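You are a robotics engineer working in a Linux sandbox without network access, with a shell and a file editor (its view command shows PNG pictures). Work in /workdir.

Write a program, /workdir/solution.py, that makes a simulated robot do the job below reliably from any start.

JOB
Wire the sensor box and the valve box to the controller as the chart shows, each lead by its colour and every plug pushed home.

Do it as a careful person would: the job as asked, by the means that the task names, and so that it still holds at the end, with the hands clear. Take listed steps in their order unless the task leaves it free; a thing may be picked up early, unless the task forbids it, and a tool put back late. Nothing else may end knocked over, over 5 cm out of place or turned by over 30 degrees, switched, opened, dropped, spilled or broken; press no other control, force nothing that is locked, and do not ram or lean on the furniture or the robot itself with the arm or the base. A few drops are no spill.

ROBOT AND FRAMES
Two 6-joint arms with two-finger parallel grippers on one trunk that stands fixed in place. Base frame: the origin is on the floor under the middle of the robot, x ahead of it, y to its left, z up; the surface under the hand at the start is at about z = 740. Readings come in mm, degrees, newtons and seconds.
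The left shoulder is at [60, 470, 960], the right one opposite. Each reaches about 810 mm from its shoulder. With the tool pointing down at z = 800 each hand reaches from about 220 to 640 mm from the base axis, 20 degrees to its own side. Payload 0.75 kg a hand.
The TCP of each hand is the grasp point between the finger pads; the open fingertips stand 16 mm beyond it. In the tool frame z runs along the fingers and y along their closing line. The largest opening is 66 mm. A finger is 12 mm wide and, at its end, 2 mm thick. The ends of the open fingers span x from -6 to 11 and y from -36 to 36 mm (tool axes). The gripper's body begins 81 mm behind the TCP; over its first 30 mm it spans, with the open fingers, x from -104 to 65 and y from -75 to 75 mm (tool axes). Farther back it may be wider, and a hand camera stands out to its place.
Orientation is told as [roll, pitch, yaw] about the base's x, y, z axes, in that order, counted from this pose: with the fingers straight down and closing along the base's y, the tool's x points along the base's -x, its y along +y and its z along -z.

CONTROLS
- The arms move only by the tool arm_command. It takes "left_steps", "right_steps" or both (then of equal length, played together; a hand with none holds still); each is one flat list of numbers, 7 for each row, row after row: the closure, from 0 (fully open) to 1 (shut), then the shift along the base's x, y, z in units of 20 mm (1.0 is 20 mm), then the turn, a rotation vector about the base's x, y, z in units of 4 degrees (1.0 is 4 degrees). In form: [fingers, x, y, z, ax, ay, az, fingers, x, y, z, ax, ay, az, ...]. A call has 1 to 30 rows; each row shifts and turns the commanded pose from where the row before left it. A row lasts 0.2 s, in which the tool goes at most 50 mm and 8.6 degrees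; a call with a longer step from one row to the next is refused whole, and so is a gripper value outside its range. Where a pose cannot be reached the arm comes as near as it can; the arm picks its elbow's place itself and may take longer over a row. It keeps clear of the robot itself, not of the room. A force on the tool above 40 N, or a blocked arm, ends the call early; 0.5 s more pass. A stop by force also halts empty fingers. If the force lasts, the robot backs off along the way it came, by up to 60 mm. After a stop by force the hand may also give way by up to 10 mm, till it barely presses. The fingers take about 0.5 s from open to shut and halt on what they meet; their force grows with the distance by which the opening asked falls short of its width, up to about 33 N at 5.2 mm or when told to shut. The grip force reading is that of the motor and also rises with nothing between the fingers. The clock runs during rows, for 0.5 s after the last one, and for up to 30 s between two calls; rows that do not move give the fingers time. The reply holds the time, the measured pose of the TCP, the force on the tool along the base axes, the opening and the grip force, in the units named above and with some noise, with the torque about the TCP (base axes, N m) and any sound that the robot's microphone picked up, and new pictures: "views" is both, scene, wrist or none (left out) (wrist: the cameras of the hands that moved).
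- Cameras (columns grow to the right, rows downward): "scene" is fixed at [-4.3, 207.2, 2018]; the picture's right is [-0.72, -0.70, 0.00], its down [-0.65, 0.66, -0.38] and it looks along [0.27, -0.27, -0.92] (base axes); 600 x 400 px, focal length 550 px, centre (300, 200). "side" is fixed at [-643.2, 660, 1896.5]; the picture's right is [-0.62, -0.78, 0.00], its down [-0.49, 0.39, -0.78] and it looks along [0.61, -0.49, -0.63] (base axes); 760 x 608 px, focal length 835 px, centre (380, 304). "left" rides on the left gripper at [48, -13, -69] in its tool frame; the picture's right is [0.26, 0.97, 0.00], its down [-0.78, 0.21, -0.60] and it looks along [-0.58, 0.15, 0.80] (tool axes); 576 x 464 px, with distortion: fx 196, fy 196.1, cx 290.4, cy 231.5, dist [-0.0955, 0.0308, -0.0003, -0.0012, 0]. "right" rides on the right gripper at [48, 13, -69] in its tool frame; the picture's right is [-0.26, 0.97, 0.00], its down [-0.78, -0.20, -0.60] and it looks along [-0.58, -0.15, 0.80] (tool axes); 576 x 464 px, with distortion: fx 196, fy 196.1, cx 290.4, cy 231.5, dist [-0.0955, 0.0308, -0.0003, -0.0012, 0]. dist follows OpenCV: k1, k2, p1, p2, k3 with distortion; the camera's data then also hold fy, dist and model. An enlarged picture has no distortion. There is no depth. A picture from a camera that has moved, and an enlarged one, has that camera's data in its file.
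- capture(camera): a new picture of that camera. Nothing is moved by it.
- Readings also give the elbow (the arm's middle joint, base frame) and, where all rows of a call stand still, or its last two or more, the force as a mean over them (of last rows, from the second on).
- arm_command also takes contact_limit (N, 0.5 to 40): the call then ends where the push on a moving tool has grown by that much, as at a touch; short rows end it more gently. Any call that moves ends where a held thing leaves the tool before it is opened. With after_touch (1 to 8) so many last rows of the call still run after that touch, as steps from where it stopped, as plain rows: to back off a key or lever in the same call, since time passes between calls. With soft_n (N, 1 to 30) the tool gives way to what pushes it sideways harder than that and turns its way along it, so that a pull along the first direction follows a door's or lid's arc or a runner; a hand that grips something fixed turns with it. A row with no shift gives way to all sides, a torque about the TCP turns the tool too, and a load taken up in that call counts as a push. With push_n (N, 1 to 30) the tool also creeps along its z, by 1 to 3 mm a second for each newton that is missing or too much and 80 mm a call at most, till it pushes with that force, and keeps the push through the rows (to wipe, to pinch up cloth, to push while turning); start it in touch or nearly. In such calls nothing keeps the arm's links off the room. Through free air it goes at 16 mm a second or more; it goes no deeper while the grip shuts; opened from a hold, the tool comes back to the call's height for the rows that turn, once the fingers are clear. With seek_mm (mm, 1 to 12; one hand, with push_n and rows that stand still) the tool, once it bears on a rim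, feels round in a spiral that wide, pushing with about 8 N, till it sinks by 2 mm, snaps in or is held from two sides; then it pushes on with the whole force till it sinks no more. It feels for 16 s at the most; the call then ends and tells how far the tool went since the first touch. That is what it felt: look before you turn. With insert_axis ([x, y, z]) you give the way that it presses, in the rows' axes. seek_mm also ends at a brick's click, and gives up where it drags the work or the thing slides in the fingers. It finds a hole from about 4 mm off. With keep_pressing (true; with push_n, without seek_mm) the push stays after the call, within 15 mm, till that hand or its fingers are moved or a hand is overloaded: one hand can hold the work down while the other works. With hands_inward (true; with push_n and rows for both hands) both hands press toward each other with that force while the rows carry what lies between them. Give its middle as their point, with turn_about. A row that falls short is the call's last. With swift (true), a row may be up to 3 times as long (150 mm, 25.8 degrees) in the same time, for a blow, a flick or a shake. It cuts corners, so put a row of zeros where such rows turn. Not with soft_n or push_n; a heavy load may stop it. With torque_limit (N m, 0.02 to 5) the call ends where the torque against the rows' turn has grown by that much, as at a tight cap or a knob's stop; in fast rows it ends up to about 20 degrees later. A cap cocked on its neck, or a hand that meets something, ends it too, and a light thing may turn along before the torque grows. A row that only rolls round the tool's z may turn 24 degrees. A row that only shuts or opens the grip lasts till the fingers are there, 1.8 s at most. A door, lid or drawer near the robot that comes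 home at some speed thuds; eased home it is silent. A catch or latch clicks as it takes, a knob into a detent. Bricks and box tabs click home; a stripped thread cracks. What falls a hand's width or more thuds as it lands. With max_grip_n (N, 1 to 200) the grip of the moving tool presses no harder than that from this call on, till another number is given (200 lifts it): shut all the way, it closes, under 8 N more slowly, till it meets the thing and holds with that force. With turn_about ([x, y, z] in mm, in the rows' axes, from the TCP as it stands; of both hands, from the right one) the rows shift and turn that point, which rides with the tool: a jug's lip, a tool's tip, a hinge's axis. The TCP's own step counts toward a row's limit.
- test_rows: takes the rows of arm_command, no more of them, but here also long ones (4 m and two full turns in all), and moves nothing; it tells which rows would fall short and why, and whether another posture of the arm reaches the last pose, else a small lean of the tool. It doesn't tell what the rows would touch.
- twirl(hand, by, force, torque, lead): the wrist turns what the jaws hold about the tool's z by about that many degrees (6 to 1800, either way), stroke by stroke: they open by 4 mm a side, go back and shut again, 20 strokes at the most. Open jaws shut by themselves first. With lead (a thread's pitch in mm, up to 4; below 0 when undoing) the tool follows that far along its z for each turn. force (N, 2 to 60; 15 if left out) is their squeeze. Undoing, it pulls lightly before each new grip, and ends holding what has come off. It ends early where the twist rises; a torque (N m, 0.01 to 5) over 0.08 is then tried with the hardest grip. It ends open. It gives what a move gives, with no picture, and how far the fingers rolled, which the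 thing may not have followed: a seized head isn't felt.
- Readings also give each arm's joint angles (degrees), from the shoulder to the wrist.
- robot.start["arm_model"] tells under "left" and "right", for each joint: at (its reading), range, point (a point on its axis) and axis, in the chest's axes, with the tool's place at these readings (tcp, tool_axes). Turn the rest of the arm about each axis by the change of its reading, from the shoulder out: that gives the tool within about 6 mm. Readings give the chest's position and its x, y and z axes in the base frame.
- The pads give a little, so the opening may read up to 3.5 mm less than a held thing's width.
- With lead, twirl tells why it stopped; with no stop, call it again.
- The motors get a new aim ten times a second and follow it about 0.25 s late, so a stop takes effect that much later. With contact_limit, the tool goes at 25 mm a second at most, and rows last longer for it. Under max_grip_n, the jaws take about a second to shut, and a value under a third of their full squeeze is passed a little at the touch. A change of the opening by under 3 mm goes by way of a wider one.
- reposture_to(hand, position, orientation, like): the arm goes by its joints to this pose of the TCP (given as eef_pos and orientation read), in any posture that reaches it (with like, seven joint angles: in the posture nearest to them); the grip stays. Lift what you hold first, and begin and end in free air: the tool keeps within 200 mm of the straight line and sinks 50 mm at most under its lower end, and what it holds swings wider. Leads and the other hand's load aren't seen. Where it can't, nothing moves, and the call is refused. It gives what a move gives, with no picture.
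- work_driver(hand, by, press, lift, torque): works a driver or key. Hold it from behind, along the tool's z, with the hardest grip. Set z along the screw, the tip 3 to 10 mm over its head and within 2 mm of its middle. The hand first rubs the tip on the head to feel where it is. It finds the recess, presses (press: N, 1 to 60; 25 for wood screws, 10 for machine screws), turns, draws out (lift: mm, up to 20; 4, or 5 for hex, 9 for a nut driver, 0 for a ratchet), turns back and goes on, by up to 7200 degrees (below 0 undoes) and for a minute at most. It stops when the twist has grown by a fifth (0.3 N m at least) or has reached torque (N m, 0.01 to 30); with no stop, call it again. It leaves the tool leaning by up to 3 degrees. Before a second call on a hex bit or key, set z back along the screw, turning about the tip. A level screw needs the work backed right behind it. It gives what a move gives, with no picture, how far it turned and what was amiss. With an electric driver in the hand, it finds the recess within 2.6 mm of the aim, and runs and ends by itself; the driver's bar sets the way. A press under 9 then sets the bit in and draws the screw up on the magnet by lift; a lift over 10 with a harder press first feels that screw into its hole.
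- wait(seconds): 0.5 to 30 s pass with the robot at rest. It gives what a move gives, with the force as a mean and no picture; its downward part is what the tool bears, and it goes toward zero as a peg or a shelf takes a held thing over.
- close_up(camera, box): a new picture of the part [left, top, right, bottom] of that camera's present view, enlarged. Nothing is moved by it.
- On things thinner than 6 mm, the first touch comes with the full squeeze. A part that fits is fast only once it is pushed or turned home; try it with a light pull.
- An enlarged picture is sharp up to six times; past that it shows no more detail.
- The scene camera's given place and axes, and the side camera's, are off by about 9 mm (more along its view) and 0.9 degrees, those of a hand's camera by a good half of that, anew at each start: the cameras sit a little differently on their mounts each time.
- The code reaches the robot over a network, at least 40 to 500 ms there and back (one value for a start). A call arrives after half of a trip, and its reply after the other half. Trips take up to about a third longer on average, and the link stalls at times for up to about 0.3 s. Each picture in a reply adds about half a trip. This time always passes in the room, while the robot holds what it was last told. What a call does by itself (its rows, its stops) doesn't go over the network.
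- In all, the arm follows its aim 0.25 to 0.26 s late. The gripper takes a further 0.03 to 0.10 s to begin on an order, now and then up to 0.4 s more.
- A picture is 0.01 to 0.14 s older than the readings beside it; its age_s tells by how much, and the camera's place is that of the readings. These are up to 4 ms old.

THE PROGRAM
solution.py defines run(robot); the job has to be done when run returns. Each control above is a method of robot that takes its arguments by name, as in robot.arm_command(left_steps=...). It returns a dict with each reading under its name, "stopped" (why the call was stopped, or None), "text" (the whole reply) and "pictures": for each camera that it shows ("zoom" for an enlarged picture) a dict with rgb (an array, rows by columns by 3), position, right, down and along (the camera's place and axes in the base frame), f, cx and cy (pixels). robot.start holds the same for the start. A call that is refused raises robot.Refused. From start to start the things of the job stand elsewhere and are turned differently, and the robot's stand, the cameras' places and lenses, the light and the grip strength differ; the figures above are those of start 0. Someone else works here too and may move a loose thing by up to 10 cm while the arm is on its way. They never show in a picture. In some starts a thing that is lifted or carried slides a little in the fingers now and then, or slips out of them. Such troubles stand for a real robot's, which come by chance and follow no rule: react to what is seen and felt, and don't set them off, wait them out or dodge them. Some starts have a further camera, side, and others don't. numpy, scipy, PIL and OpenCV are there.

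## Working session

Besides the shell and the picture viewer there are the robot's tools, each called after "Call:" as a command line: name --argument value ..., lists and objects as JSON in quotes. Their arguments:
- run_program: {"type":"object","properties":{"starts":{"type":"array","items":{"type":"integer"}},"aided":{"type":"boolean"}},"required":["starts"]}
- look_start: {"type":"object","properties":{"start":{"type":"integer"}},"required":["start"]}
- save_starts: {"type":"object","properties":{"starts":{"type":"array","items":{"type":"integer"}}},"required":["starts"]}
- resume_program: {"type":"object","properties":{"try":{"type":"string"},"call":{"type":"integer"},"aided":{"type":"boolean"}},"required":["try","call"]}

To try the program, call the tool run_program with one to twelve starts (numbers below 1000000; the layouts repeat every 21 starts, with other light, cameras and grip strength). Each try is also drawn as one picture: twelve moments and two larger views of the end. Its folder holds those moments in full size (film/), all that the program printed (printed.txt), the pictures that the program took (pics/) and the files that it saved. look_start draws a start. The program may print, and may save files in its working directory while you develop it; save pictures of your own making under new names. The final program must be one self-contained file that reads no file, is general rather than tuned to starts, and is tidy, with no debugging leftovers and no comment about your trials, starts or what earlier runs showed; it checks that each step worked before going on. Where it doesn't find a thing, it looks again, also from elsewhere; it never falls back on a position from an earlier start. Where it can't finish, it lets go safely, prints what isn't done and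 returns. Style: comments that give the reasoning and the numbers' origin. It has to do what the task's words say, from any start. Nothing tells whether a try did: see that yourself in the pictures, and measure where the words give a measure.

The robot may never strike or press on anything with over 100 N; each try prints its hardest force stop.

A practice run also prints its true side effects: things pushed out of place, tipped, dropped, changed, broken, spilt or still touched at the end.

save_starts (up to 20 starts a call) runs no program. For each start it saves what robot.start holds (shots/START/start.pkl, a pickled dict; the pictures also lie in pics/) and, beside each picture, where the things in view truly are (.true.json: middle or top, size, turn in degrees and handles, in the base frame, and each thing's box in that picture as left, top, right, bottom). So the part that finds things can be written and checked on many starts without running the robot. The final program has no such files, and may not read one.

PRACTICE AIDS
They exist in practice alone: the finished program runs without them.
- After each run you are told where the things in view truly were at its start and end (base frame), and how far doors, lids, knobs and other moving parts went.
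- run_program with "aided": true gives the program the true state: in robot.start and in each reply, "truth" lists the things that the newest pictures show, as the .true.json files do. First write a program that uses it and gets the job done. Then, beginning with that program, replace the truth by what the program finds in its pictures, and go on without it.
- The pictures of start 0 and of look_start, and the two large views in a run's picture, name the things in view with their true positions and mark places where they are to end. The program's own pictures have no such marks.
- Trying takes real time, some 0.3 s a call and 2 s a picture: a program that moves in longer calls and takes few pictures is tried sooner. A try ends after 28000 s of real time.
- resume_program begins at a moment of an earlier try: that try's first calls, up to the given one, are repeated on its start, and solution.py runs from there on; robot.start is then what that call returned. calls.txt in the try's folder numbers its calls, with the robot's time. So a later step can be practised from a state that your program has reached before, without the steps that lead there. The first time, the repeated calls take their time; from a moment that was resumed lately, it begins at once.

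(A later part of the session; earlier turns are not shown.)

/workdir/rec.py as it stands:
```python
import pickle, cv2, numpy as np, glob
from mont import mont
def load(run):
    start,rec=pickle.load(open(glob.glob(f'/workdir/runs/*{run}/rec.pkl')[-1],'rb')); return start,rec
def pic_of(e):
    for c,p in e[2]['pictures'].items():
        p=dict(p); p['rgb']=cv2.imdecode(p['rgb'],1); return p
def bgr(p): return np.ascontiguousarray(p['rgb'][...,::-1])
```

```bash
cd /workdir; sed -n 1,330p src/e_job.py
```

```text
# ---------------------------------------------------------------- the job

RESTING = 6.0                                # a lying plug's axis above the table
CARRYING = 66.0                              # a carried one's: it clears the seated plugs
HOVER = 48.0                                 # the fingertips above the table, clear of hanging cables
SKIM = 15.0                                  # the same, just clear of a lying barrel
GRIPPED = (8.5, 12.6)                        # the barrel, as the yielding pads let the opening read it
AJAR = 21.0                                  # 4 mm of air on each side of the barrel


def shifted(frame, shift):
    return nudged(frame, np.r_[shift, 0, 0, 0])


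def lifted(frame, height):
    return shifted(frame, UP * height)


def around(frame, half):
    """The corners of a block about a frame's origin."""
    return apply(frame, np.mgrid[-1:2:2, -1:2:2, -1:2:2].reshape(3, -1).T * half)


def grasp(lean, backward=False):
    """The tool's pose in a lying plug's frame: the fingertips are on the table, and the stretch of
    their pads that meets the barrel is centred on it."""
    height = TIP_Z * np.cos(lean) + TIP_NEAR * np.sin(lean) - RESTING
    middle = height * np.tan(lean) - (TIP_FAR + TIP_NEAR) / 2 / np.cos(lean)
    return pointing([-1, 0, 0], np.pi * backward) @ hand([-middle, 0, height], 0, lean)


def hand_points(opening):
    """Points on the fingers, the camera and the gripper's body, in the tool frame."""
    fingers = [(x, side * (opening / 2 + y), TIP_Z - up) for up in range(0, 70, 7) for side in (1, -1)
               for x in (TIP_FAR - 0.35 * up, TIP_NEAR + 0.19 * up) for y in (0, TIP_THICK + 0.43 * up)]
    camera = [(x, y, -62) for x in (30, 68) for y in (-35, 0, 35)]
    body = [(x, y, -81) for x in (-104, -50, 0, 65) for y in (-75, -25, 25, 75)]
    return np.array(fingers + camera + body, float)


def holding(arm):
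    return GRIPPED[0] < arm.opening < GRIPPED[1]


def cheapest(options):
    return min(options, key=lambda option: option[0])


class Job:
    def __init__(self, robot):
        self.arms = [Arm(robot, side) for side in ("left", "right")]
        self.active = self.arms[-1]
        self.row, self.wiring = None, {}
        self.seated = set()                  # the sockets whose plugs are home
        self.loose = {colour: [] for colour in HUES}
        self.views = {}                      # each arm's last pictures of the table
        self.setbacks = []                   # where a plug lay when a try with it failed

    def colour_of(self, socket):
        return next(colour for colour, ends in self.wiring.items() if socket in ends)

    def open_ends(self, *colours):
        return [socket for colour in colours or self.wiring for socket in self.wiring[colour] if socket not in self.seated]

    def setbacks_at(self, place):
        return sum(np.linalg.norm((place - other)[:2]) < 25 for other in self.setbacks)

    # -- room to move

    def use(self, arm):
        """Only one arm works at a time; the other waits aside."""
        if arm is not self.active:
            self.park(self.active)
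        self.active = arm

    def park(self, arm):
        self.travel(arm, parking(arm), opening=FULL_OPENING)

    def travel(self, arm, goal, **options):
        """Goes to a pose by a way above the leads and the boxes."""
        safe = TABLE + 110
        ends = [lifted(frame, safe - frame[2, 3]) for frame in (arm.pose, goal) if frame[2, 3] < safe - 10]
        return arm.go(*(end for end in ends if arm.posture(end) is not None), goal, **options)

    def clearance(self, tool, opening):
        """The hand's least distance from the boxes and the seated plugs."""
        points, least = apply(tool, hand_points(opening)), np.inf
        for box, frame in enumerate(self.row.boxes):
            half = BOX_SOCKETS[box][0] + BOX_END
            low, high = np.array([0, -half, -100]), np.array([BOX_DEPTH, half, BOX_TOPS[box]])
            local = apply(np.linalg.inv(frame), points)
            least = min(least, np.linalg.norm(local - np.clip(local, low, high), axis=1).min())
        for socket in self.seated:
            local = apply(np.linalg.inv(self.row.sockets[socket]), points)
            local[:, 0] -= np.clip(local[:, 0], PROFILE[0, 0] - PLUG_FRONT + 4, 0)
            least = min(least, np.linalg.norm(local, axis=1).min() - PLUG_RADIUS)
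        return least

    # -- planning

    def pick_cost(self, arm, tool, opening=AJAR):
        """What it costs to come down to this pose at the table; inf if that can't be done."""
        room = min(self.clearance(lifted(tool, height), opening) for height in (0, HOVER / 2, HOVER))
        if room < 2:
            return np.inf
        return max(arm.strain(tool), arm.strain(lifted(tool, HOVER))) + max(0, 10 - room) / 4

    def way_in(self, arm, held, socket):
        """The cheapest way to have the held plug home: (cost, the tool's pose). A plug may go in
        rolled about its own axis; that brings the wrist nearer to the shoulder."""
        best = (np.inf, None)
        # The farther the arm reaches across, the more it yields sideways when it pushes.
        across = max(0, abs(self.row.middles[socket][1] - arm.pivots[1][1]) - 400) / 40
        for roll in (0, 10, 20, 30, 40):
            if across + roll / 15 < best[0]:
                plug = self.row.sockets[socket] @ pose(turn([-arm.sign * rad(roll), 0, 0]), [-PLUG_FRONT, 0, 0])
                tool = plug @ np.linalg.inv(held)
                if self.clearance(tool, 2 * PLUG_RADIUS) > 2 and arm.reach_margin(tool) > 20:
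                    strain = max(arm.strain(tool), arm.strain(shifted(tool, -40 * plug[:3, 0])))
                    best = cheapest([best, (across + roll / 15 + strain, tool)])
        return best

    def best_grasp(self, plug, socket):
        """The cheapest grasp of a lying plug that also brings it home: (cost, arm, grasp)."""
        best = (np.inf, None, None)
        for lean in (25, 20, 30, 15, 35, 10):
            for arm in self.arms:
                # At 25 degrees the camera sees both the pin and the socket between the fingers.
                cost = abs(lean - 25) / 10 + 0.3 * (arm is not self.active)
                hold = grasp(rad(lean))
                if cost < best[0]:
                    cost += self.pick_cost(arm, plug.frame @ hold)
                if cost < best[0]:
                    cost += self.way_in(arm, np.linalg.inv(hold), socket)[0]
                best = cheapest([best, (cost, arm, hold)])
        return best

    def shadow(self, socket, places, loop=None):
        """How much a plug in this socket would hinder picking at these places. Its cable runs
        straight out for 60 mm, swings toward its `loop`, and reaches the table after about 130 mm."""
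        to_socket = np.linalg.inv(self.row.sockets[socket])
        back, aside = (apply(to_socket, places)[:, :2] * [-1, 1]).T
        if loop is not None:
            x, y, _ = apply(to_socket, loop)
            aside = aside - y * np.clip((back - 60) / max(-x - 60, 100), 0, 1) ** 2
        return np.clip((42 - abs(aside)) / 25, 0, 1) * np.interp(back, [45, 70, 130, 220], [4, 1.5, 1, 0])

    def clutter(self, colour, frame):
        """The share of other leads in the last pictures of where the fingers would grip a plug."""
        spots = apply(frame, np.mgrid[-12:12.1:3, -16:16.1:2, -2:-1].reshape(3, -1).T)
        shares = [0.0]
        for picture in sum(self.views.values(), []):
            pixels = picture.project(spots)
            if picture.shows(pixels).all():
                shares.append(picture.sample(picture.mask("lead") - picture.mask(colour), pixels).mean())
        return max(shares)

    def next_step(self):
        """The loose plug to take next, its socket, and a plug that must first be moved from
        under that socket, or None. The order is the one in which the least comes to hang over
        plugs that are still to be picked up."""
        steps = []
        for colour, plugs in self.loose.items():
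            # The left plug goes to the left socket, so that the lead doesn't cross itself.
            plugs, ends = sorted(plugs, key=lambda plug: -plug.middle[1]), self.open_ends(colour)
            if len(plugs) == 1:
                ends.sort(key=lambda end: np.linalg.norm(self.row.middles[end] - plugs[0].middle))
            steps += zip(plugs, ends)
        places = np.array([plug.middle for plug, _ in steps])
        shadows = np.array([self.shadow(socket, places, apply(plug.frame, [-130, 0, 0])) for plug, socket in steps])
        np.fill_diagonal(shadows, 0)

        @functools.lru_cache(None)
        def cost_from(first, left):
            rest = left - {first}
            return shadows[first, list(rest)].sum() + min((cost_from(k, rest) for k in rest), default=0)

        # A cable across the place of the grip covers an eighth of it. It may well be gone later.
        costs = [cost_from(k, frozenset(range(len(steps)))) + 0.3 * shadows[k].sum()
                 + min(12 * self.clutter(plug.colour, plug.frame), 1.5) + 0.7 * self.setbacks_at(plug.middle)
                 + 0.5 * (len(self.loose[plug.colour]) < len(self.open_ends(plug.colour)))
                 + 0.2 * ((socket < len(SOCKETS) / 2) != (self.active.side == "left"))
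                 for k, (plug, socket) in enumerate(steps)]
        note('steps', [(s[1], round(float(c), 1)) for c, s in zip(costs, steps)], 'shadow', shadows[np.argmin(costs)])
        best = int(np.argmin(costs))
        under = int(np.argmax(shadows[best]))
        return steps[best], steps[under] if shadows[best, under] > 2 and not self.setbacks_at(places[under]) else None

    def free_place(self, arm, plug, hold, socket, joints):
        """Where best to set a plug down with this grasp: (cost, the tool's pose). It should lie free,
        near where it was, and point at the boxes. `joints` is the posture from which it comes."""
        left = apply(np.linalg.inv(self.row.frame), plug.middle)[1]
        lefts = np.unique(np.clip(left + np.arange(-100, 101, 20), -270, 270))    # the table is as wide as the row
        places = apply(self.row.frame, [(-back, y, TABLE + RESTING - SOCKET_Z) for back in (80, 110, 140, 170) for y in lefts])
        costs = (np.linalg.norm(places - plug.middle, axis=1) + abs(places[:, 1] - self.row.middles[socket][1])) / 120
        costs += sum(self.shadow(other, places) * (2 if other in self.seated else 1)
                     for ends in self.wiring.values() for other in ends if other != socket)
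        for other in sum(self.loose.values(), []):
            costs += np.clip(6 - np.linalg.norm(places - other.middle, axis=1) / 10, 0, None)
        costs += [12 * self.clutter(plug.colour, pointing(place, self.row.numbers[3])) + self.setbacks_at(place) for place in places]
        best = (np.inf, None)
        for k in np.argsort(costs)[:15]:
            for heading in (0, 30, -30, 60, -60, 90, -90, 120, -120):
                cost = costs[k] + abs(heading) / 20
                tool = pointing(places[k], self.row.numbers[3] + rad(heading)) @ hold
                if cost < best[0]:
                    cost += self.pick_cost(arm, tool)
                if cost < best[0] and abs(arm.posture(tool) - joints).max() < rad(150):
                    best = (cost, tool)
        return best

    def way_down(self, arm, plug, hold, cables):
        """Where the fingertips should come down, ahead and aside of their place on the barrel, so
        that no cable gets under or between them. From ahead or behind they comb crossing cables
        off the barrel; from aside, shut and above the barrel, they push hanging ones away."""
        middle = apply(hold, [(TIP_FAR + TIP_NEAR) / 2, 0, TIP_Z])[0]
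        height = cables[:, 2] + RESTING

        def caught(ahead, aside, opening):
            beyond = np.maximum(abs(cables[:, 0] - middle - ahead) - (TIP_NEAR - TIP_FAR) / 2,
                                abs(cables[:, 1] - aside) - opening / 2 - TIP_THICK) - CABLE_RADIUS
            return np.clip(1 - beyond / 4, 0, 1)     # the fingers land within about 4 mm

        ways = [(np.inf, 0, 0)]
        for ahead in (0, 8, -8, 16, -16, 24):
            for aside in (0, 14, -14, 22, -22, 30, -30):
                risks = caught(ahead, 0, AJAR)
                if aside:
                    risks = np.maximum(risks * np.interp(height, [6, SKIM - 2, SKIM + 4], [1, 0.5, 0]),
                                       caught(ahead, aside, 0) * (height > 7))
                cost = risks.max(initial=0) + abs(ahead) / 120 + abs(aside) / 120
                tool = plug.frame @ shifted(hold, [ahead, aside, 0])
                if cost < cheapest(ways)[0] and self.pick_cost(arm, tool) < np.inf:
                    ways.append((cost, ahead, aside))
        note('way down', len(cables), cheapest(ways), 'plain', float(caught(0, 0, AJAR).max(initial=0)))
        return cheapest(ways)[1:]

    # -- looking

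    def read_wiring(self):
        for x, y, z, lean in ((380, 120, 1070, 55), (330, 40, 1020, 62), (300, 220, 1100, 58), (400, 60, 980, 70)):
            for arm in sorted(self.arms, key=lambda arm: arm is not self.active):
                self.use(arm)
                if self.travel(arm, hand([x, arm.sign * y, z], 0, rad(lean)), opening=FULL_OPENING):
                    wiring = read_chart(overview(arm), self.row)
                    note('wiring', wiring)
                    # each lead joins one of the end boxes to the controller
                    if wiring and all([SOCKETS[end][0] for end in ends].count(1) == 1 for ends in wiring.values()):
                        return wiring
        raise Unfinished("the chart can't be read")

    def plugs_in(self, picture, colour):
        """The plugs of this colour that lie before the boxes."""
        def on_bench(points):
            return (self.row.depth_in(points) < 10) & (points[:, 0] > 120) & (abs(points[:, 1]) < 620)

        homes = [apply(self.row.sockets[socket], [-PLUG_FRONT, 0, 0]) for socket in self.wiring[colour]]
        plugs = [plug for plug in find_plugs(picture, colour, self.row.table, on_bench) if plug.middle[2] < self.row.table + 22
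                 and all(np.linalg.norm(np.cross(unit(plug.middle - picture.eye), home - picture.eye)) > 12 for home in homes)]
        for plug in plugs:
            middle = plug.middle
            if np.linalg.norm(middle - picture.eye) > 160:       # from afar, its size tells its range badly
                middle = picture.on_level(picture.project(middle[None]), self.row.table + RESTING)[0]
            plug.frame, plug.colour = pointing(middle, heading_of(plug.frame)), colour
        return plugs

    def look_over(self, arm, aside=110.0, back=220.0, lean=40.0):
        """Looks at the table from before the boxes, `aside` from their middle, and notes the plugs."""
        self.use(arm)
        arm.offsets = arm.surveyed           # a correction at a socket holds only there
        stations = [self.row.frame @ hand([-back, arm.sign * (aside + more), 145], 0, rad(lean - less))
                    for more in (0, 60, 120, 180) for less in (0, 12, 24)]
        station = next((frame for frame in stations if arm.strain(frame) < 2), None)
        if station is None or not self.travel(arm, station, opening=FULL_OPENING):
            return
        pictures = self.views[arm] = overview(arm)
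        for colour in HUES:
            if self.open_ends(colour):
                seen = [plug for picture in pictures for plug in self.plugs_in(picture, colour)]
                self.remember(colour, sorted(seen, key=lambda plug: -plug.edges))
        note('over', arm.side, {c: [(*p.middle[:2].round().tolist(), round(np.degrees(heading_of(p.frame))), p.edges) for p in v] for c, v in self.loose.items() if v})

    def remember(self, colour, seen):
        """Keeps as many plugs as the lead has loose ends: those just seen, then those seen before."""
        kept = []
        for plug in seen + self.loose[colour]:
            if all(np.linalg.norm((plug.middle - other.middle)[:2]) > (11 if plug in seen else 25) for other in kept):
                kept.append(plug)
        self.loose[colour] = kept[:len(self.open_ends(colour))]

    def look_closely(self, arm, plug, hold):
        """The plug as seen from just above it, and the cables round it; None if it isn't there.
        A cable that hides it from one place doesn't from the next."""
        for aside in (0, 30, -30):
            tool = plug.frame @ shifted(hold, [0, aside, HOVER])
            if arm.strain(tool) == np.inf or self.clearance(tool, AJAR + 9) < 2 and aside:
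                continue
            if not (arm.go(tool) if arm.pose[2, 3] < tool[2, 3] + 10 else self.travel(arm, tool, opening=AJAR + 9)):
                return None
            picture = arm.look(around(lifted(plug.frame, 10), [48, 35, 18]))
            seen = self.plugs_in(picture, plug.colour)
            note('hover', plug.colour, plug.middle, [(p.middle.round(1).tolist(), round(np.degrees(heading_of(p.frame))), p.edges) for p in seen], truly(arm, plug.colour))
            for found in seen:
                miss = difference(found.frame, plug.frame)
                if np.linalg.norm(miss[:2]) < 20 and abs(miss[5]) < rad(20):
                    return found, find_cables(picture, plug.colour, found)
        return None

    def look_at_held(self, arm, colour, held, socket):
        """The held plug's pose in the tool frame, or None; the socket beyond it corrects the arm."""
        picture = arm.look(np.r_[around(arm.pose @ held, [32, 12, 10]), around(self.row.sockets[socket], [1, 16, 16])])
        rims = arm.correct(picture, self.row)
        plug = find_held(picture, colour, arm.pose @ held)
        note('slip', plug and difference(np.linalg.inv(arm.pose) @ plug.frame, held) * [1, 1, 1, 57, 57, 57], 'rim', rims[socket], truly(arm, colour))
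        return plug and np.linalg.inv(arm.pose) @ plug.frame

    def gap_at(self, socket):
        """Looks at a socket from above: how far its plug is from home, or None if none is seen."""
        frame = self.row.sockets[socket]
        arm = self.arms[int(frame[1, 3] < 0)]
        self.use(arm)
        for back, aside, lean in ((75, 0, 38), (60, 45, 30), (60, -45, 30), (110, 20, 48)):
            views = [frame @ pose(turn([-arm.sign * rad(roll), 0, 0])) @ hand([-back, arm.sign * aside, 75], 0, rad(lean))
                     for roll in (0, 20, 35)]
            view = next((view for view in views if arm.strain(view) < 3), None)
            if view is not None and self.travel(arm, view, opening=FULL_OPENING):
                picture = arm.look(around(frame @ pose(position=[-20, 0, 0]), [30, 60, 12]))
                gap = find_gap(picture, self.colour_of(socket), frame) if arm.correct(picture, self.row).any() else None
```

```bash
cd /workdir; sed -n 331,640p src/e_job.py; cat dev_wrap.py
```

```text
                if gap is not None:
                    return gap
        return None

    # -- handling a plug

    def pick(self, arm, plug, hold):
        """Grips a lying plug. Gives its pose in the tool frame, or None if it wasn't there."""
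        self.use(arm)
        self.loose[plug.colour].remove(plug)
        sight = self.look_closely(arm, plug, hold)
        if sight is None:
            return None
        plug, cables = sight
        ahead, aside = self.way_down(arm, plug, hold, cables)

        def at(ahead, aside, height):
            return plug.frame @ shifted(hold, [ahead, aside, height])

        ready = True
        if aside:
            arm.grip(0)
            ready = (arm.go(at(ahead, aside, HOVER), within=3.0) and arm.go(at(ahead, aside, SKIM + 1), within=2.0)
                     and arm.go(at(ahead, 0, SKIM + 1), pace=6.0))
            arm.grip(AJAR)
        elif np.linalg.norm((arm.pose[:3, 3] - at(ahead, 0, 0)[:3, 3])[:2]) > 5:
            ready = arm.go(at(ahead, 0, HOVER), opening=AJAR)
        ready = ready and arm.go(at(ahead, 0, SKIM), opening=AJAR, within=2.0)
        if ahead:
            ready = ready and arm.go(at(ahead, 0, 1), learn=0) and arm.go(at(0, 0, 1), pace=5.0, learn=0)
        # The last 1.5 mm make sure that the fingertips rest on the table.
        if not (ready and arm.go(at(0, 0, -1.5), learn=0)):
            return None
        for _ in range(2):                   # far from the shoulder, friction may stop the arm short
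            short = difference(at(0, 0, 0), arm.pose)[:3]
            if short[2] < -2.5:
                note('short', short, arm.force)
                arm.ease(shift=short)
        note('down', (np.linalg.inv(plug.frame) @ arm.pose)[:3, 3] - hold[:3, 3], arm.force)
        held = self.shut_on(arm, plug.frame)
        # A cable that lies over the pin would be lifted too, and keep the plug from going home.
        crossed = np.any((abs(cables[:, 1]) < 12) & (abs(cables[:, 0] - 8) < PIN_TIP - 4))
        if crossed and holding(arm) and self.pick_cost(arm, at(-28, 0, 2)) < np.inf:
            note('draw back')
            arm.go(at(-4, 0, 2), at(-28, 0, 2), pace=8.0, learn=0)
        return held

    def shut_on(self, arm, plug):
        """Shuts the fingers, which pushes the plug into their middle plane. Gives its pose there."""
        arm.grip(0)
        note('grip', arm.opening)
        held = np.linalg.inv(arm.pose) @ plug
        axis, across = unit(held[:3, 0] * [1, 0, 1]), np.array([0, np.sign(held[1, 1]), 0])
        return pose(np.c_[axis, across, np.cross(axis, across)], held[:3, 3] * [1, 0, 1])

    def carry(self, arm, held, goal, **options):
        """Lifts the held plug, and takes it over the other leads to the tool pose `goal`."""
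        ends = [lifted(frame, self.row.table + CARRYING - (frame @ held)[2, 3]) for frame in (arm.pose, goal)]
        return arm.go(*(end for end in ends if arm.posture(end) is not None), goal, pace=20.0, **options)

    def let_go(self, arm):
        """Opens the fingers and draws them out along themselves, or else straight up."""
        arm.grip(AJAR + 2)
        if not arm.go(arm.pose @ pose(position=[0, 0, -45]), learn=0):
            arm.go(lifted(arm.pose, 45), learn=0)

    def put_down(self, arm, plug, hold, held, socket):
        """Sets whatever is still in the fingers down on a free place, and lets go."""
        tool = self.free_place(arm, plug, hold, socket, arm.joints + arm.offsets)[1] if arm.opening > 1.0 else None
        if tool is not None:
            lowest = apply(tool @ held, [[PIN_TIP, 0, -2], [-PLUG_FRONT, 0, -RESTING]])[:, 2].min()
            note('put down', tool[:3, 3], np.degrees(heading_of(tool @ held)))
            self.carry(arm, held, lifted(tool, 1.5 + max(0.0, self.row.table - lowest)), learn=0)
        self.let_go(arm)

    def before(self, home, socket, gap, aside=(0, 0)):
        """The tool's pose with the pin's tip this far before the socket, and `aside` to the left and up."""
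        return shifted(home, self.row.sockets[socket][:3, :3] @ [-PIN_LENGTH - gap, *aside])

    def viewpoint(self, arm, home, socket):
        """A pose before the socket from which the camera sees it between the fingers."""
        return self.before(home, socket, 16, (0, -3)) @ pose(position=[0, 0.4 * arm.mount[1, 3], 0])

    def pin_tip(self, arm, held, socket):
        return apply(np.linalg.inv(self.row.sockets[socket]) @ arm.pose @ held, [PIN_TIP, 0, 0])

    def enter(self, arm, held, home, socket, aside):
        """Creeps up to the socket and slides the pin into its hole, which takes it from 1.5 mm off.
        If it went in, gives the force that friction alone makes the tool read on this way."""
        axis = self.row.sockets[socket][:3, 0]
        for limit in (1.3, 1.8, 3.0):
            # The joints' friction takes some 8 mm to turn round, so the run-up starts well back.
            arm.go(self.before(home, socket, 22, aside), learn=0)
            for gap, learn in ((16, 0.8), (12, 0.7), (8, 0.6), (4.5, 0.5), (1.2, 0)):
                if not (arm.creep(self.before(home, socket, gap, aside), self.before(home, socket, -2, aside), learn)
                        and holding(arm)):
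                    return None
                note('  creep', gap, self.pin_tip(arm, held, socket), arm.force)
            tip, idle = self.pin_tip(arm, held, socket), arm.force
            if np.linalg.norm(tip[1:] - aside) < limit:
                # A pin that misses the hole stays at the box, and presses on it with 8 N at most.
                arm.ease(shift=(4 - tip[0]) * axis)
                note('enter', tip, self.pin_tip(arm, held, socket), arm.force - idle, truly(arm, self.colour_of(socket)))
                if self.pin_tip(arm, held, socket)[0] > 0:
                    arm.ease(shift=4.5 * axis)
                    note('deeper', self.pin_tip(arm, held, socket), arm.force - idle, truly(arm, self.colour_of(socket)))
                return idle if self.pin_tip(arm, held, socket)[0] > 1.2 else None
        return None

    def push(self, arm, held, socket, idle):
        """Pushes the plug, whose pin is in the hole, straight in. Tells whether it snapped home."""
        axis = self.row.sockets[socket][:3, 0]

        def press(force):
            return arm.ease(push=0.8 * (force * axis + arm.force - idle))

        # Some 15 N get the pin past the socket's spring; friction on its side may call for more.
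        for force in (8, 12, 15, 17, 19, 21, 23, 25, 25):
            going = press(force) and holding(arm) and "snap" not in arm.heard
            note('push', force, self.pin_tip(arm, held, socket), arm.force - idle, arm.heard, truly(arm, self.colour_of(socket)))
            # More force would tip a plug whose pin is still on the rim. A tool that goes on past
            # the pin's length has the plug slipping in its fingers.
            if not (going and 4.2 < self.pin_tip(arm, held, socket)[0] < PIN_LENGTH + 4):
                break
        snapped = "snap" in arm.heard
        if snapped:
            press(13)
            note('push', 13, self.pin_tip(arm, held, socket), arm.force - idle, arm.heard, truly(arm, self.colour_of(socket)))
        press(2)                             # so that the arm doesn't spring forward when it lets go
        return snapped

    def plug_in(self, arm, held, socket):
        """Pushes the held plug home from before its socket, or else draws it back. Gives whether it
        is home, and its pose in the tool frame."""
        jams = 0
        # The hand sinks by 0.5 mm as it goes in. The pictures may be a millimetre off, so try round that.
        for aside in ((0, 0.5), (0, 1.3), (1.3, 0.3), (-1.3, 0.3), (0, -1.0), (0, 2.5)):
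            seen = self.look_at_held(arm, self.colour_of(socket), held, socket) if holding(arm) and jams < 2 else None
            if seen is None:
                break
            held = seen
            home = self.way_in(arm, held, socket)[1]
            if home is None:
                break
            idle = self.enter(arm, held, home, socket, aside)
            if idle is not None and self.push(arm, held, socket, idle):
                return True, held
            depth = self.pin_tip(arm, held, socket)[0]
            jams += depth > 6
            if depth > 2:
                arm.ease(shift=(-8 - depth) * self.row.sockets[socket][:3, 0])
            arm.go(self.before(home, socket, 12), self.viewpoint(arm, home, socket), pace=6.0, learn=0)
        return False, held

    def finish(self, arm, plug, hold, held, socket):
        """Plugs the held plug in, or lays it down again. Tells whether it is home."""
        home, held = self.plug_in(arm, held, socket)
        if home:
            self.seated.add(socket)
            self.let_go(arm)
        else:
            self.put_down(arm, plug, hold, held, socket)
        return home

    def wire(self, plug, socket, arm, hold):
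        """Takes a lying plug to its socket. Tells whether it is home."""
        held = self.pick(arm, plug, hold)
        home = None if held is None or not holding(arm) else self.way_in(arm, held, socket)[1]
        if home is None:                     # no plug in the fingers, or a cable as well
            self.let_go(arm)
            return False
        if not self.carry(arm, held, self.viewpoint(arm, home, socket), within=3.0):
            self.put_down(arm, plug, hold, held, socket)
            return False
        return self.finish(arm, plug, hold, held, socket)

    def move_aside(self, plug, socket):
        """Lays a plug where it is easier to take, by any grasp."""
        best = (np.inf, None, None)
        for lean, backward in ((20, False), (10, False), (0, False), (0, True), (10, True), (20, True)):
            for arm in self.arms:
                hold = grasp(rad(lean), backward)
                cost = self.pick_cost(arm, plug.frame @ hold)
                if cost < best[0]:
                    cost += self.free_place(arm, plug, hold, socket, arm.posture(plug.frame @ hold))[0]
                best = cheapest([best, (cost, arm, hold)])
        _, arm, hold = best
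        note('ASIDE', plug.colour, plug.middle, best[0])
        if arm is None:
            return self.rake(plug)
        held = self.pick(arm, plug, hold)
        if held is None:
            self.let_go(arm)
        else:
            self.put_down(arm, plug, hold, held, socket)

    def rake(self, plug):
        """Draws a plug that lies too near the boxes to be gripped away from them, with the shut
        fingertips. They come down as far beyond it as there is room, tilted toward the boxes."""
        self.loose[plug.colour].remove(plug)
        inward, best = self.row.frame[:3, 0], (np.inf, None, None)
        for beyond, along, heading, arm in itertools.product((14, 9, 5, 1), (0, -12, 12, -24), (0, 45, -45, 90, -90), self.arms):
            cost = (14 - beyond) / 2 + abs(along) / 12
            if cost < best[0]:
                tip = lifted(plug.frame, -RESTING) @ [along, 0, 0, 1]
                tool = (pointing(tip[:3] + beyond * inward, self.row.numbers[3], rad(28)) @ hand([0, 0, 0], rad(heading))
                        @ pose(position=[-(TIP_FAR + TIP_NEAR) / 2, 0, -TIP_Z - 2]))
                cost += self.pick_cost(arm, tool, 0) + arm.strain(shifted(tool, -60 * inward))
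                best = cheapest([best, (cost, arm, tool)])
        _, arm, tool = best
        note('RAKE', plug.colour, plug.middle, best[0], arm and tool[:3, 3])
        if arm is not None:
            self.use(arm)
            if self.travel(arm, lifted(tool, HOVER), opening=0.0, within=3.0) and arm.go(lifted(tool, SKIM + 3), within=2.0):
                arm.go(lifted(tool, 3), shifted(tool, -10 * inward), shifted(tool, -60 * inward), pace=5.0, learn=0)
            arm.go(lifted(arm.pose, HOVER), learn=0)

    def plug_in_again(self, socket, gap):
        """Draws out a plug that sits in its socket without having snapped, and starts afresh."""
        frame, hold = self.row.sockets[socket], grasp(rad(25))
        _, home, arm = cheapest((*self.way_in(arm, np.linalg.inv(hold), socket), arm) for arm in self.arms)
        if home is None:
            return
        self.use(arm)
        tool = shifted(home, -gap * frame[:3, 0])
        note('AGAIN', socket, gap)
        if (self.travel(arm, tool @ pose(position=[0, 0, -45]), opening=AJAR)
                and arm.go(tool @ pose(position=[0, 0, -SKIM]), within=2.0) and arm.go(tool, learn=0)):
            held = self.shut_on(arm, tool @ np.linalg.inv(hold))
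            if holding(arm) and arm.go(self.before(home, socket, 14), pace=6.0, learn=0):
                arm.go(self.viewpoint(arm, home, socket), within=3.0)
                plug = SimpleNamespace(colour=self.colour_of(socket), middle=(arm.pose @ held)[:3, 3])
                self.finish(arm, plug, hold, held, socket)
                return
        self.let_go(arm)

    # -- the whole

    def search(self):
        """Looks for the missing plugs, from more and more places and in their sockets."""
        stations = ((110, 220, 40), (110, 260, 12), (40, 160, 20), (230, 160, 20), (300, 250, 20), (130, 130, 5))
        for station in stations:
            for arm in sorted(self.arms, key=lambda arm: arm is not self.active):
                self.look_over(arm, *station)
                if any(self.loose.values()):
                    return
            for socket in self.open_ends() if station is stations[0] else ():
                gap = self.gap_at(socket)
                if gap is not None:
                    return self.plug_in_again(socket, gap)
        raise Unfinished("no loose plug is to be seen")

    def step(self):
        (plug, socket), under = self.next_step()
        _, arm, hold = self.best_grasp(plug, socket)
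        note('STEP', plug.colour, socket, arm and arm.side, plug.middle, arm and np.degrees(np.arcsin(hold[0, 2])))
        # A plug that has twice failed where it lies gets a new place.
        if under or arm is None or self.setbacks_at(plug.middle) % 3 == 2:
            plug, socket = under or (plug, socket)
            self.move_aside(plug, socket)
        elif self.wire(plug, socket, arm, hold):
            plug = None
        if plug:
            note('SETBACK')
            self.setbacks.append(plug.middle)
        if self.open_ends():
            self.look_over(self.active)

    def check(self):
        """Looks at every plug once more; those that aren't home count as open again."""
        for socket in sorted(self.seated, reverse=self.active.side == "right"):
            gap = self.gap_at(socket)
            # A plug that is home seems 1 to 3 mm off the box, and the spring holds any other 4 mm farther.
            if gap is None or gap > 4.5:
                self.seated.remove(socket)
        return not self.open_ends()

    def work(self):
        self.row = survey(self.arms)
        self.wiring = self.read_wiring()
        for arm in sorted(self.arms, key=lambda arm: arm is not self.active):
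            self.look_over(arm)
        for _ in range(40):                  # five tries for each plug
            if not self.open_ends() and self.check():
                return
            if any(self.loose.values()):
                self.step()
            else:
                self.search()
        raise Unfinished("too many tries failed")


def run(robot):
    job = Job(robot)
    try:
        job.work()
        print("Done: all plugs snapped home, and are seen in their sockets.")
    except (Unfinished, robot.Refused) as reason:
        missing = [f"{job.colour_of(socket)} to {SOCKET_NAMES[socket]}" for socket in job.open_ends()]
        print(f"Not done, because {reason}. Not known to be home: {', '.join(missing) or 'any plug'}.")
        if job.active.asked == 0:
            job.let_go(job.active)
    for arm in job.arms:
        job.park(arm)
    note('END', sorted(job.seated), len(job.setbacks))


# ---- development only: records every call
import pickle as _pk, time as _tm, traceback as _tb
_TXT = []
def note(*a):
    _TXT.append(' '.join(np.array2string(x, precision=2, suppress_small=True, max_line_width=200) if isinstance(x, np.ndarray) else ('%.2f' % x if isinstance(x, float) else str(x)) for x in a).replace('np.float64', '').replace('np.int64', ''))
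    _TXT[-1] = '[%d] ' % len(_REC) + _TXT[-1]
_REC = []; _POSES = {}; _LAST = []; _JOB = []
_look = Arm.look
def _look2(s, *a, **k):
    for i, p in _LAST: _POSES[i] = p.pose
    p = _look(s, *a, **k); _LAST[:] = _LAST[-1:] + [(len(_REC), p)]
    return p
Arm.look = _look2
_init = Job.__init__
def _init2(s, r): _init(s, r); _JOB.append(s)
Job.__init__ = _init2
class _Wrap:
    def __init__(s, robot):
        s._r = robot; s.start = robot.start; s.Refused = robot.Refused; s.truth = robot.start.get('truth')
    def __getattr__(s, name):
        def call(**kw):
            r = getattr(s._r, name)(**kw)
            rr = {k: v for k, v in r.items() if k != 'pictures'}
            rr['pictures'] = {c: {k: (cv2.imencode('.png', v, [cv2.IMWRITE_PNG_COMPRESSION, 1])[1] if k == 'rgb' else v) for k, v in p.items()} for c, p in (r.get('pictures') or {}).items()}
            if r.get('truth'): s.truth = r['truth']
            _REC.append((name, kw, rr))
            if r.get('stopped') and 'it sank and bears' not in r['stopped']: note('STOPPED', r['stopped'][:90])
            if r.get('heard') and 'push_n' not in kw: note('HEARD', r['heard'])
            return r
        return call
_run = run
def run(robot):
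    t = _tm.time(); c = _tm.process_time()
    try:
        _run(_Wrap(robot))
    except Exception:
        note(_tb.format_exc()); print(_tb.format_exc()[-600:])
    finally:
        note('real', _tm.time() - t, 'cpu', _tm.process_time() - c, 'pics', sum(len(r[2]['pictures']) for r in _REC))
        open('log.txt', 'w').write('\n'.join(_TXT) + '\n')
        for i, p in _LAST: _POSES[i] = p.pose
        _pk.dump((robot.start, _REC), open('rec.pkl', 'wb'))
        _pk.dump((_POSES, _JOB[0].row.numbers if _JOB and _JOB[0].row else None), open('poses.pkl', 'wb'))
def truly(arm, colour):
    return [(*[int(v) for v in t['centre']], int(t['yaw'] + 90), t['tilt'] - 90) for t in (arm.robot.truth or []) if t['name'] == colour + ' lab plug']
```

```bash
cd /workdir; grep -v -E "creep|corr|push |held |deeper|enter |slip|HEARD" runs/019_start18/log.txt | cut -c1-260 | head -120; ls runs/019_start18 runs/019_start18/film
```

```text
[7] sight left 8 [0, 1, 2, 3, 4, 5, 6]
[7] adjust 1.83 50 0.85 [454.25 -24.25 776.1   -0.04  -0.36   0.87   0.01   0.    -0.    -0.  ] [ 0.    0.54  0.5  -0.41  0.93 -2.97  0.    0.    0.    0.    0.    0.  ]
[10] sight left 9 [0, 1, 2, 3, 4, 5, 6, 7, 8]
[10] adjust 7.01 86 1.52 [454.55 -15.35 774.78  -0.01  -0.36  -0.19   0.     0.25  -0.57  -0.  ] [ 0.01  0.2   0.6   1.31  1.47 -3.06  0.    0.    0.    0.    0.    0.  ]
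[13] sight left 6 [0, 1, 2, 3, 4, 5]
[13] adjust 10.17 110 1.77 [452.27 -16.16 770.68  -0.01  -0.02  -0.17   0.     0.27  -0.47  -0.  ] [-0.    0.43  0.42  1.98  1.12 -3.44  0.    0.    0.    0.    0.    0.  ]
[19] sight right 10 [1, 2, 3, 4, 5, 6, 7, 8, 9]
[19] adjust 12.55 146 1.90 [459.23 -10.24 770.3    0.    -0.04  -0.16   0.    -0.11   0.53   0.  ] [-0.84  0.47  0.42  1.98  1.11 -3.44  0.81 -0.55 -0.01 -0.57 -2.24 -0.41]
[22] sight right 12 [1, 2, 3, 4, 5, 6, 7, 8, 9]
[22] adjust 15.21 182 1.84 [460.23  -9.33 770.48   0.01  -0.    -0.23   0.    -0.09   0.27  -0.  ] [-0.96  0.45  0.43  1.97  1.13 -3.44  1.86  0.46  0.41 -2.7  -1.3   2.56]
[25] sight right 12 [3, 4, 5, 6, 7, 8, 9]
[25] adjust 16.30 210 1.58 [461.52  -9.49 771.73   0.01  -0.02  -0.33   0.    -0.07   0.34   0.  ] [-1.07  0.43  0.28  1.95  1.2  -3.57  1.75  0.42  0.58 -3.25 -1.32  2.84]
[29] chart {'red': [array([ 91.96, 293.36]), array([ 96.95833333, 377.25      ])], 'yellow': [array([ 93.76190476, 323.14285714]), array([ 99.85714286, 434.33333333])], 'green': [array([102.04166667, 463.66666667]), array([109.64705882, 586.23529412])], 'blue'
[29] dots [293.36 323.14 377.25 406.36 434.33 463.67 494.36 524.62 586.24 621.53] [0.53 0.53 0.49 0.51 0.58 0.61 0.56 0.57 0.73 0.72]
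[29] wiring {'red': (0, 2), 'yellow': (1, 4), 'green': (5, 8), 'blue': (7, 9)}
[32] over right {'red': [(384.0, 228.0, -17, 64)], 'yellow': [(314.0, 17.0, -32, 85), (347.0, 67.0, -31, 84)], 'green': [(378.0, -104.0, 31, 89), (346.0, -53.0, 35, 87)], 'blue': [(396.0, -162.0, 6, 91), (395.0, -219.0, 1, 89)]}
[36] over left {'red': [(383.0, 230.0, -21, 87), (402.0, 286.0, -20, 87)], 'yellow': [(314.0, 17.0, -33, 89), (346.0, 68.0, -34, 87)], 'green': [(346.0, -53.0, 33, 85), (377.0, -103.0, 29, 85)], 'blue': [(395.0, -162.0, 5, 87), (394.0, -218.0, 0, 87)]}
[36] steps [(0, 1.9), (2, 0.0), (1, 0.1), (4, 0.0), (5, 0.2), (8, 2.3), (7, 1.7), (9, 0.2)] shadow [0. 0. 0. 0. 0. 0. 0. 0.]
[36] STEP red 2 left [382.74 229.96 741.73] 15.00
[38] hover red [382.74 229.96 741.73] [([401.5, 287.7, 742.0], -19, 85), ([380.9, 231.1, 742.6], -19, 87)] [(410, 285, 746, -20, 0), (389, 229, 746, -20, 0)]
[38] way down 0 ((0.0), 0, 0) plain 0.00
[42] down [-0.81 -1.22 -0.35] [-4.5  4.2  7.3]
[43] grip 10.80
[66] over left {'red': [(404.0, 273.0, 39, 86)], 'yellow': [(313.0, 18.0, -33, 89), (346.0, 68.0, -33, 87)], 'green': [(345.0, -53.0, 32, 85), (377.0, -103.0, 29, 85)], 'blue': [(395.0, -161.0, 5, 87), (394.0, -218.0, -1, 80)]}
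[66] steps [(0, 0.0), (1, 0.1), (4, 0.0), (5, 0.2), (8, 2.3), (7, 1.7), (9, 0.2)] shadow [0. 0. 0. 0. 0. 0. 0.]
[66] STEP red 0 left [403.9  273.25 741.73] 25.00
[68] hover red [403.9  273.25 741.73] [([405.0, 272.8, 742.7], 39, 87)] [(411, 273, 746, 39, 0), (450, 103, 776, -1, 0)]
[68] way down 0 ((0.0), 0, 0) plain 0.00
[70] down [0.66 0.91 0.13] [-4.6  1.9  6.9]
[71] grip 11.10
[92] over left {'yellow': [(314.0, 17.0, -33, 89), (346.0, 68.0, -33, 87)], 'green': [(346.0, -53.0, 32, 85), (377.0, -104.0, 29, 85)], 'blue': [(395.0, -162.0, 5, 87), (395.0, -219.0, 0, 82)]}
[92] steps [(1, 0.0), (4, 0.0), (5, 0.2), (8, 2.4), (7, 1.7), (9, 0.2)] shadow [0. 0. 0. 0. 0. 0.]
[92] STEP yellow 1 left [346.4   67.93 741.73] 25.00
[94] hover yellow [346.4   67.93 741.73] [([344.3, 70.1, 742.9], -33, 87)] [(351, 68, 746, -34, 0), (318, 18, 746, -34, 0)]
[94] way down 371 ((0.0), 0, 0) plain 0.00
[96] down [-0.67  0.25  0.07] [-2.8  4.2  4.5]
[97] grip 10.70
[125] over left {'yellow': [(319.0, 21.0, -65, 85)], 'green': [(346.0, -53.0, 33, 85), (377.0, -103.0, 28, 85)], 'blue': [(395.0, -162.0, 5, 87), (395.0, -219.0, 0, 84)]}
[125] steps [(4, 0.0), (5, 0.2), (8, 2.4), (7, 1.7), (9, 0.2)] shadow [0. 0. 0. 0. 0.]
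[125] STEP yellow 4 left [319.5   21.17 741.73] 25.00
[127] hover yellow [319.5   21.17 741.73] [([316.9, 24.2, 742.3], -65, 84)] [(450, 190, 776, -1, 0), (323, 21, 746, -65, 0)]
[127] way down 12 ((0.0), 0, 0) plain 0.00
[132] down [ 0.18 -1.89  1.14] [-1.8  2.3  1.7]
[133] grip 11.10
[156] over left {'green': [(345.0, -53.0, 33, 85), (377.0, -103.0, 29, 85)], 'blue': [(395.0, -161.0, 5, 86), (394.0, -218.0, 1, 85)]}
[156] steps [(5, 0.2), (8, 2.3), (7, 1.7), (9, 0.2)] shadow [0. 0. 0. 0.]
[156] STEP green 5 right [345.47 -52.64 741.73] 25.00
[159] hover green [345.47 -52.64 741.73] [([374.6, -103.7, 741.9], 31, 86), ([342.9, -53.7, 742.2], 35, 89)] [(349, -51, 746, 35, 0), (381, -102, 746, 32, 0)]
[159] way down 38 ((0.0), 0, 0) plain 0.00
[164] down [-0.25 -0.11  0.73] [-1.2 -2.6  1.2]
[165] grip 10.80
[185] over right {'green': [(396.0, -114.0, 10, 90)], 'blue': [(394.0, -157.0, -7, 90), (395.0, -219.0, 1, 89)]}
[185] steps [(8, 2.1), (7, 2.4), (9, 0.0)] shadow [0. 0. 0.]
[185] STEP blue 9 right [ 394.61 -219.06  741.73] 25.00
[187] hover blue [ 394.61 -219.06  741.73] [([392.0, -217.3, 742.9], 1, 87)] [(397, -156, 746, -7, -2), (397, -217, 746, 1, 0)]
[187] way down 0 ((0.0), 0, 0) plain 0.00
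[189] down [-0.32 -0.83 -0.87] [-2.9 -2.5  4.7]
[190] grip 10.90
[211] over right {'green': [(411.0, -119.0, 7, 88)], 'blue': [(413.0, -147.0, 4, 88)]}
[211] steps [(8, 0.0), (7, 4.4)] shadow [0. 0.]
[211] STEP green 8 right [ 411.04 -119.18  741.73] 25.00
[213] hover green [ 411.04 -119.18  741.73] [([408.5, -118.1, 742.9], 7, 87)] [(450, -33, 776, 1, 1), (415, -118, 746, 7, 0)]
[213] way down 162 ((0.0), 0, 0) plain 0.00
[215] down [-0.85 -1.4  -1.48] [-3.1 -3.6  4.4]
[216] grip 11.10
[237] over right {'blue': [(413.0, -147.0, 4, 88)]}
[237] steps [(7, 0.0)] shadow [0.]
[237] STEP blue 7 right [ 413.17 -147.07  741.73] 25.00
[239] hover blue [ 413.17 -147.07  741.73] [] [(437, -245, 751, -21, -19), (450, -260, 776, 0, 1)]
[241] hover blue [ 413.17 -147.07  741.73] [] [(437, -245, 751, -21, -19), (450, -260, 776, 0, 1)]
[243] hover blue [ 413.17 -147.07  741.73] [] [(437, -245, 751, -21, -19), (450, -260, 776, 0, 1)]
[245] SETBACK
[248] over right {}
[251] over right {}
[255] over left {}
[258] gap blue -0.00 0 0.00 0 0
[260] gap blue -0.00 0 0.00 0 0
[262] gap blue -0.00 0 0.00 0 0
[264] gap blue -0.00 0 0.00 0 0
[267] over right {}
[271] over left {}
[274] over left {}
[278] over right {'blue': [(444.0, -251.0, 5, 45)]}
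[278] steps [(7, 1.5)] shadow [0.]
[278] STEP blue 7 None [ 443.78 -250.75  741.73] None
[278] ASIDE blue [ 443.78 -250.75  741.73] inf
[278] RAKE blue [ 443.78 -250.75  741.73] inf None
[278] SETBACK
[281] over right {}
[284] over right {}
[288] over left {}
[291] gap blue -0.00 0 0.00 0 0
[293] gap blue -0.00 0 0.00 0 0
[295] gap blue -0.00 0 0.00 0 0
[297] gap blue -0.00 0 0.00 0 0
[300] over right {}
[304] over left {}
[307] over left {}
[311] over right {'blue': [(444.0, -250.0, 5, 47)]}
[311] steps [(7, 2.2)] shadow [0.]
[311] STEP blue 7 None [ 443.53 -250.45  741.73] None
[311] ASIDE blue [ 443.53 -250.45  741.73] inf
[311] RAKE blue [ 443.53 -250.45  741.73] inf None
[311] SETBACK
[314] over right {}
[317] over right {'blue': [(439.0, -249.0, -15, 51)]}
[317] steps [(7, 2.9)] shadow [0.]
[317] STEP blue 7 None [ 439.06 -248.9   741.73] None
[317] ASIDE blue [ 439.06 -248.9   741.73] inf
[317] RAKE blue [ 439.06 -248.9   741.73] 6.72 [ 418.54 -240.36  752.78]
[321] SETBACK
[324] over right {'blue': [(425.0, -248.0, -17, 61)]}
[324] steps [(7, 3.6)] shadow [0.]
[324] STEP blue 7 None [ 425.04 -248.3   741.73] None
[324] ASIDE blue [ 425.04 -248.3   741.73] inf
[324] RAKE blue [ 425.04 -248.3   741.73] 2.43 [ 409.78 -238.8   752.78]
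[329] SETBACK
[332] over right {'blue': [(419.0, -245.0, -20, 84)]}
[332] steps [(7, 2.9)] shadow [0.]
[332] STEP blue 7 None [ 418.81 -245.2   741.73] None
runs/019_start18:
calls.txt
film
film.png
log.txt
pics
poses.pkl
printed.txt
rec.pkl
solution.py

runs/019_start18/film:
00_0s.png
01_33s.png
02_81s.png
03_108s.png
04_153s.png
05_193s.png
06_271s.png
07_345s.png
08_479s.png
09_595s.png
10_781s.png
11_831s.png
```

```bash
cd /workdir; sed -n 88,160p src/b_vision.py; cat sheet.py; cat t44.py
```

```text
    def __init__(self, numbers):
        self.numbers = np.array(numbers, float)
        self.frame = pointing(self.numbers[:3], self.numbers[3])
        self.table = self.numbers[2] - (SOCKET_Z - TABLE)
        ends = self.numbers[4:].reshape(2, 3)
        self.boxes = [self.frame @ pointing([x, y + (1 - box) * BOX_APART, 0], heading)
                      for box, (x, y, heading) in enumerate([ends[0], np.zeros(3), ends[1]])]
        self.sockets = np.array([self.boxes[box] @ pose(position=[0, y, 0]) for box, y in SOCKETS])
        self.middles = self.sockets[:, :3, 3]

    def depth_in(self, points):
        """How far behind the nearest box's front the points lie; below 0 before it."""
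        points = np.asarray(points, float)
        local = np.array([apply(np.linalg.inv(box), points) for box in self.boxes])
        beside = np.array([abs(local[box][..., 1]) - BOX_SOCKETS[box][0] for box in range(3)])
        return np.take_along_axis(local[..., 0], np.argmin(beside, axis=0)[None], 0)[0]

    def fit(self, picture, spread):
        """Fits the camera's pose to the sockets' rims. The pose may change by spread @ x, for x of
        unit variance. Gives x, and how much of each socket's rim was found."""
        angles = np.linspace(0, 2 * np.pi, 32, endpoint=False)
        spokes = np.c_[0 * angles, np.cos(angles), np.sin(angles)]
        outline = Outline.joined([Outline(apply(socket, SOCKET_RADIUS * spokes),
                                          np.cross([1, 0, 0], spokes) @ socket[:3, :3].T, spokes @ socket[:3, :3].T)
                                  for socket in self.sockets])
        shown = picture.shows(picture.project(outline.points))
        if shown.sum() < 10:
            return np.zeros(6), np.zeros(len(SOCKETS))
        lead = cv2.dilate(picture.mask("lead"), np.ones((3, 3)))

        def place(x, points):
            return picture.project(points, nudged(picture.pose, spread @ x))

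        # Fingers and plugs hide much of the rims, so first try all shifts of up to 8 mm for the
        # one that has the most dark just inside the rims and light just outside.
        shifts = np.mgrid[0:1, -8:8.1:0.8, -8:8.1:0.8].reshape(3, -1).T @ self.frame[:3, :3].T
        inner, outer = (picture.project((outline.points + side * outline.outward)[shown] + shifts[:, None])
                        for side in (-1.2, 1.2))
        dark, light = picture.sample(picture.grey, inner), picture.sample(picture.grey, outer)
        free = picture.sample(lead, inner) + picture.sample(lead, outer) < 0.2
        contrast = (free * np.clip((light - dark) / (light + dark + 10), -0.1, 0.25)).sum(axis=1)
        shift = shifts[np.argmax(contrast * (1 - 0.02 * np.linalg.norm(shifts, axis=1)))]
        rim = outline.points[shown][::4]
        wanted, pixel = picture.project(rim + shift), picture.f / np.linalg.norm(rim - picture.eye, axis=1).min()
        start = least_squares(lambda x: np.r_[(place(x, rim) - wanted).ravel() / pixel, x], np.zeros(6)).x
        x, _, found = fit_outline(
            picture, -picture.grey, lambda x: outline, place, np.ones(6), np.geomspace(max(1.5 * pixel, 3), 1.5, 3), 8,
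            lambda inner, outer: picture.sample(lead, inner) + picture.sample(lead, outer) < 0.2, start)
        return x, found.reshape(-1, len(angles)).mean(axis=1)


def match_row(discs):
    """Tells which discs are which sockets: {socket: middle}, or None if that isn't clear."""
    # The hand's reported pose is off by up to 6 degrees, which is 50 mm at the far sockets.
    discs = discs[abs(discs[:, 2] - SOCKET_Z) < 70]
    places = np.array([y + (1 - box) * BOX_APART for box, y in SOCKETS])
    slack = np.array([4.0 if box == 1 else 16.0 for box, _ in SOCKETS])
    matches = {}
    for left in discs:
        for right in discs:
            length = np.linalg.norm(left - right)
            count = round(length / 45)
            if not 2 <= count <= 5 or abs(length - 45 * count) > 4 or left[1] - right[1] < 0.8 * length:
                continue
            along = (left - right) / (45 * count)
            for first in range(2, 8 - count):
                misses = discs[None] - (left + (places - places[first])[:, None] * along)[:, None]
                # a disc's range is less sure than its direction
                misses = np.hypot(misses @ along, 0.4 * np.linalg.norm(np.cross(misses, along), axis=2))
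                match = tuple((k, misses[k].argmin()) for k in range(len(places)) if misses[k].min() < slack[k])
                matches[match] = len(match)
    ranked = sorted(matches, key=matches.get, reverse=True)
    if not ranked or len(ranked[0]) < 5:
# sheet.py run cols scale calls...: montage of the pictures of these calls (a-b ranges allowed), turned upright
import sys
from rec import *
start,rec=load(sys.argv[1]); cols=int(sys.argv[2]); sc=float(sys.argv[3]); want=set()
for a in sys.argv[4:]:
    p=a.split('-'); want|=set(range(int(p[0]),int(p[-1])+1))
ims=[(i+1,bgr(pic_of(e))) for i,e in enumerate(rec) if i+1 in want and e[2]['pictures']]
mont([cv2.resize(cv2.rotate(m,cv2.ROTATE_180),(int(576*sc),int(464*sc)),interpolation=cv2.INTER_AREA) for i,m in ims],cols,'/workdir/v/a.png',[i for i,m in ims])
print(len(ims),ims[0][1].shape)
# t44.py prefix : compact summary of runs
import sys,glob,re
for d in sorted(glob.glob(f'runs/{sys.argv[1]}_start*'),key=lambda d:int(d.split('start')[1])):
    L=open(d+'/log.txt').read().splitlines(); c=lambda w:sum(w in l for l in L)
    print(d[5:],'calls',L[-1].split()[0],'steps',c('] STEP'),'passes',c('creep 1.20'),'enters',c('] enter'),'setb',c('SETBACK'),'aside',c('ASIDE'),'rake',c('RAKE'),'again',c('AGAIN'),'stop',c('STOPPED'),'drawback',c('draw back'),'heldNone',c('slip None'),'put',c('put down'),'snapF',[l.split()[2] for l in L if '] push' in l and 'snap' in l],'TB' if c('Traceback') else '')
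```

```bash
cd /workdir; grep -v -E "creep|corr|push |held |deeper|enter |slip|HEARD" runs/019_start18/log.txt | cut -c1-260 | tail -n +120; python3 sheet.py 019_start18 4 0.7 210 211 213 236 237 239 247 248 277 278 316 317 323 324 331 332
```

```text
[332] STEP blue 7 None [ 418.81 -245.2   741.73] None
[332] ASIDE blue [ 418.81 -245.2   741.73] inf
[332] RAKE blue [ 418.81 -245.2   741.73] 2.27 [ 415.23 -238.6   752.78]
[336] SETBACK
[339] over right {'blue': [(418.0, -244.0, -21, 84)]}
[339] steps [(7, 3.6)] shadow [0.]
[339] STEP blue 7 right [ 417.55 -244.01  741.73] 30.00
[341] hover blue [ 417.55 -244.01  741.73] [([410.6, -239.4, 746.4], -21, 82)] [(415, -241, 749, -22, -11), (450, -260, 776, 1, 1)]
[341] way down 496 ((0.0), 0, 0) plain 0.00
[345] down [0.16 0.37 0.44] [-2.  -0.7  3.1]
[346] grip 10.90
[367] gap blue 1.32 87 1.00 17 22
[369] gap green 1.48 86 1.00 17 21
[371] gap blue 1.06 85 1.00 17 20
[373] gap green 1.60 85 1.00 17 20
[376] gap yellow 1.67 82 1.00 13 21
[378] gap red 1.16 89 1.00 17 24
[380] gap yellow 0.69 86 1.00 16 22
[382] gap red 1.07 89 1.00 17 24
[384] END [0, 1, 2, 4, 5, 7, 8, 9] 6
[384] real 699.32 cpu 23.57 pics 107
16 (461, 576, 3)
```

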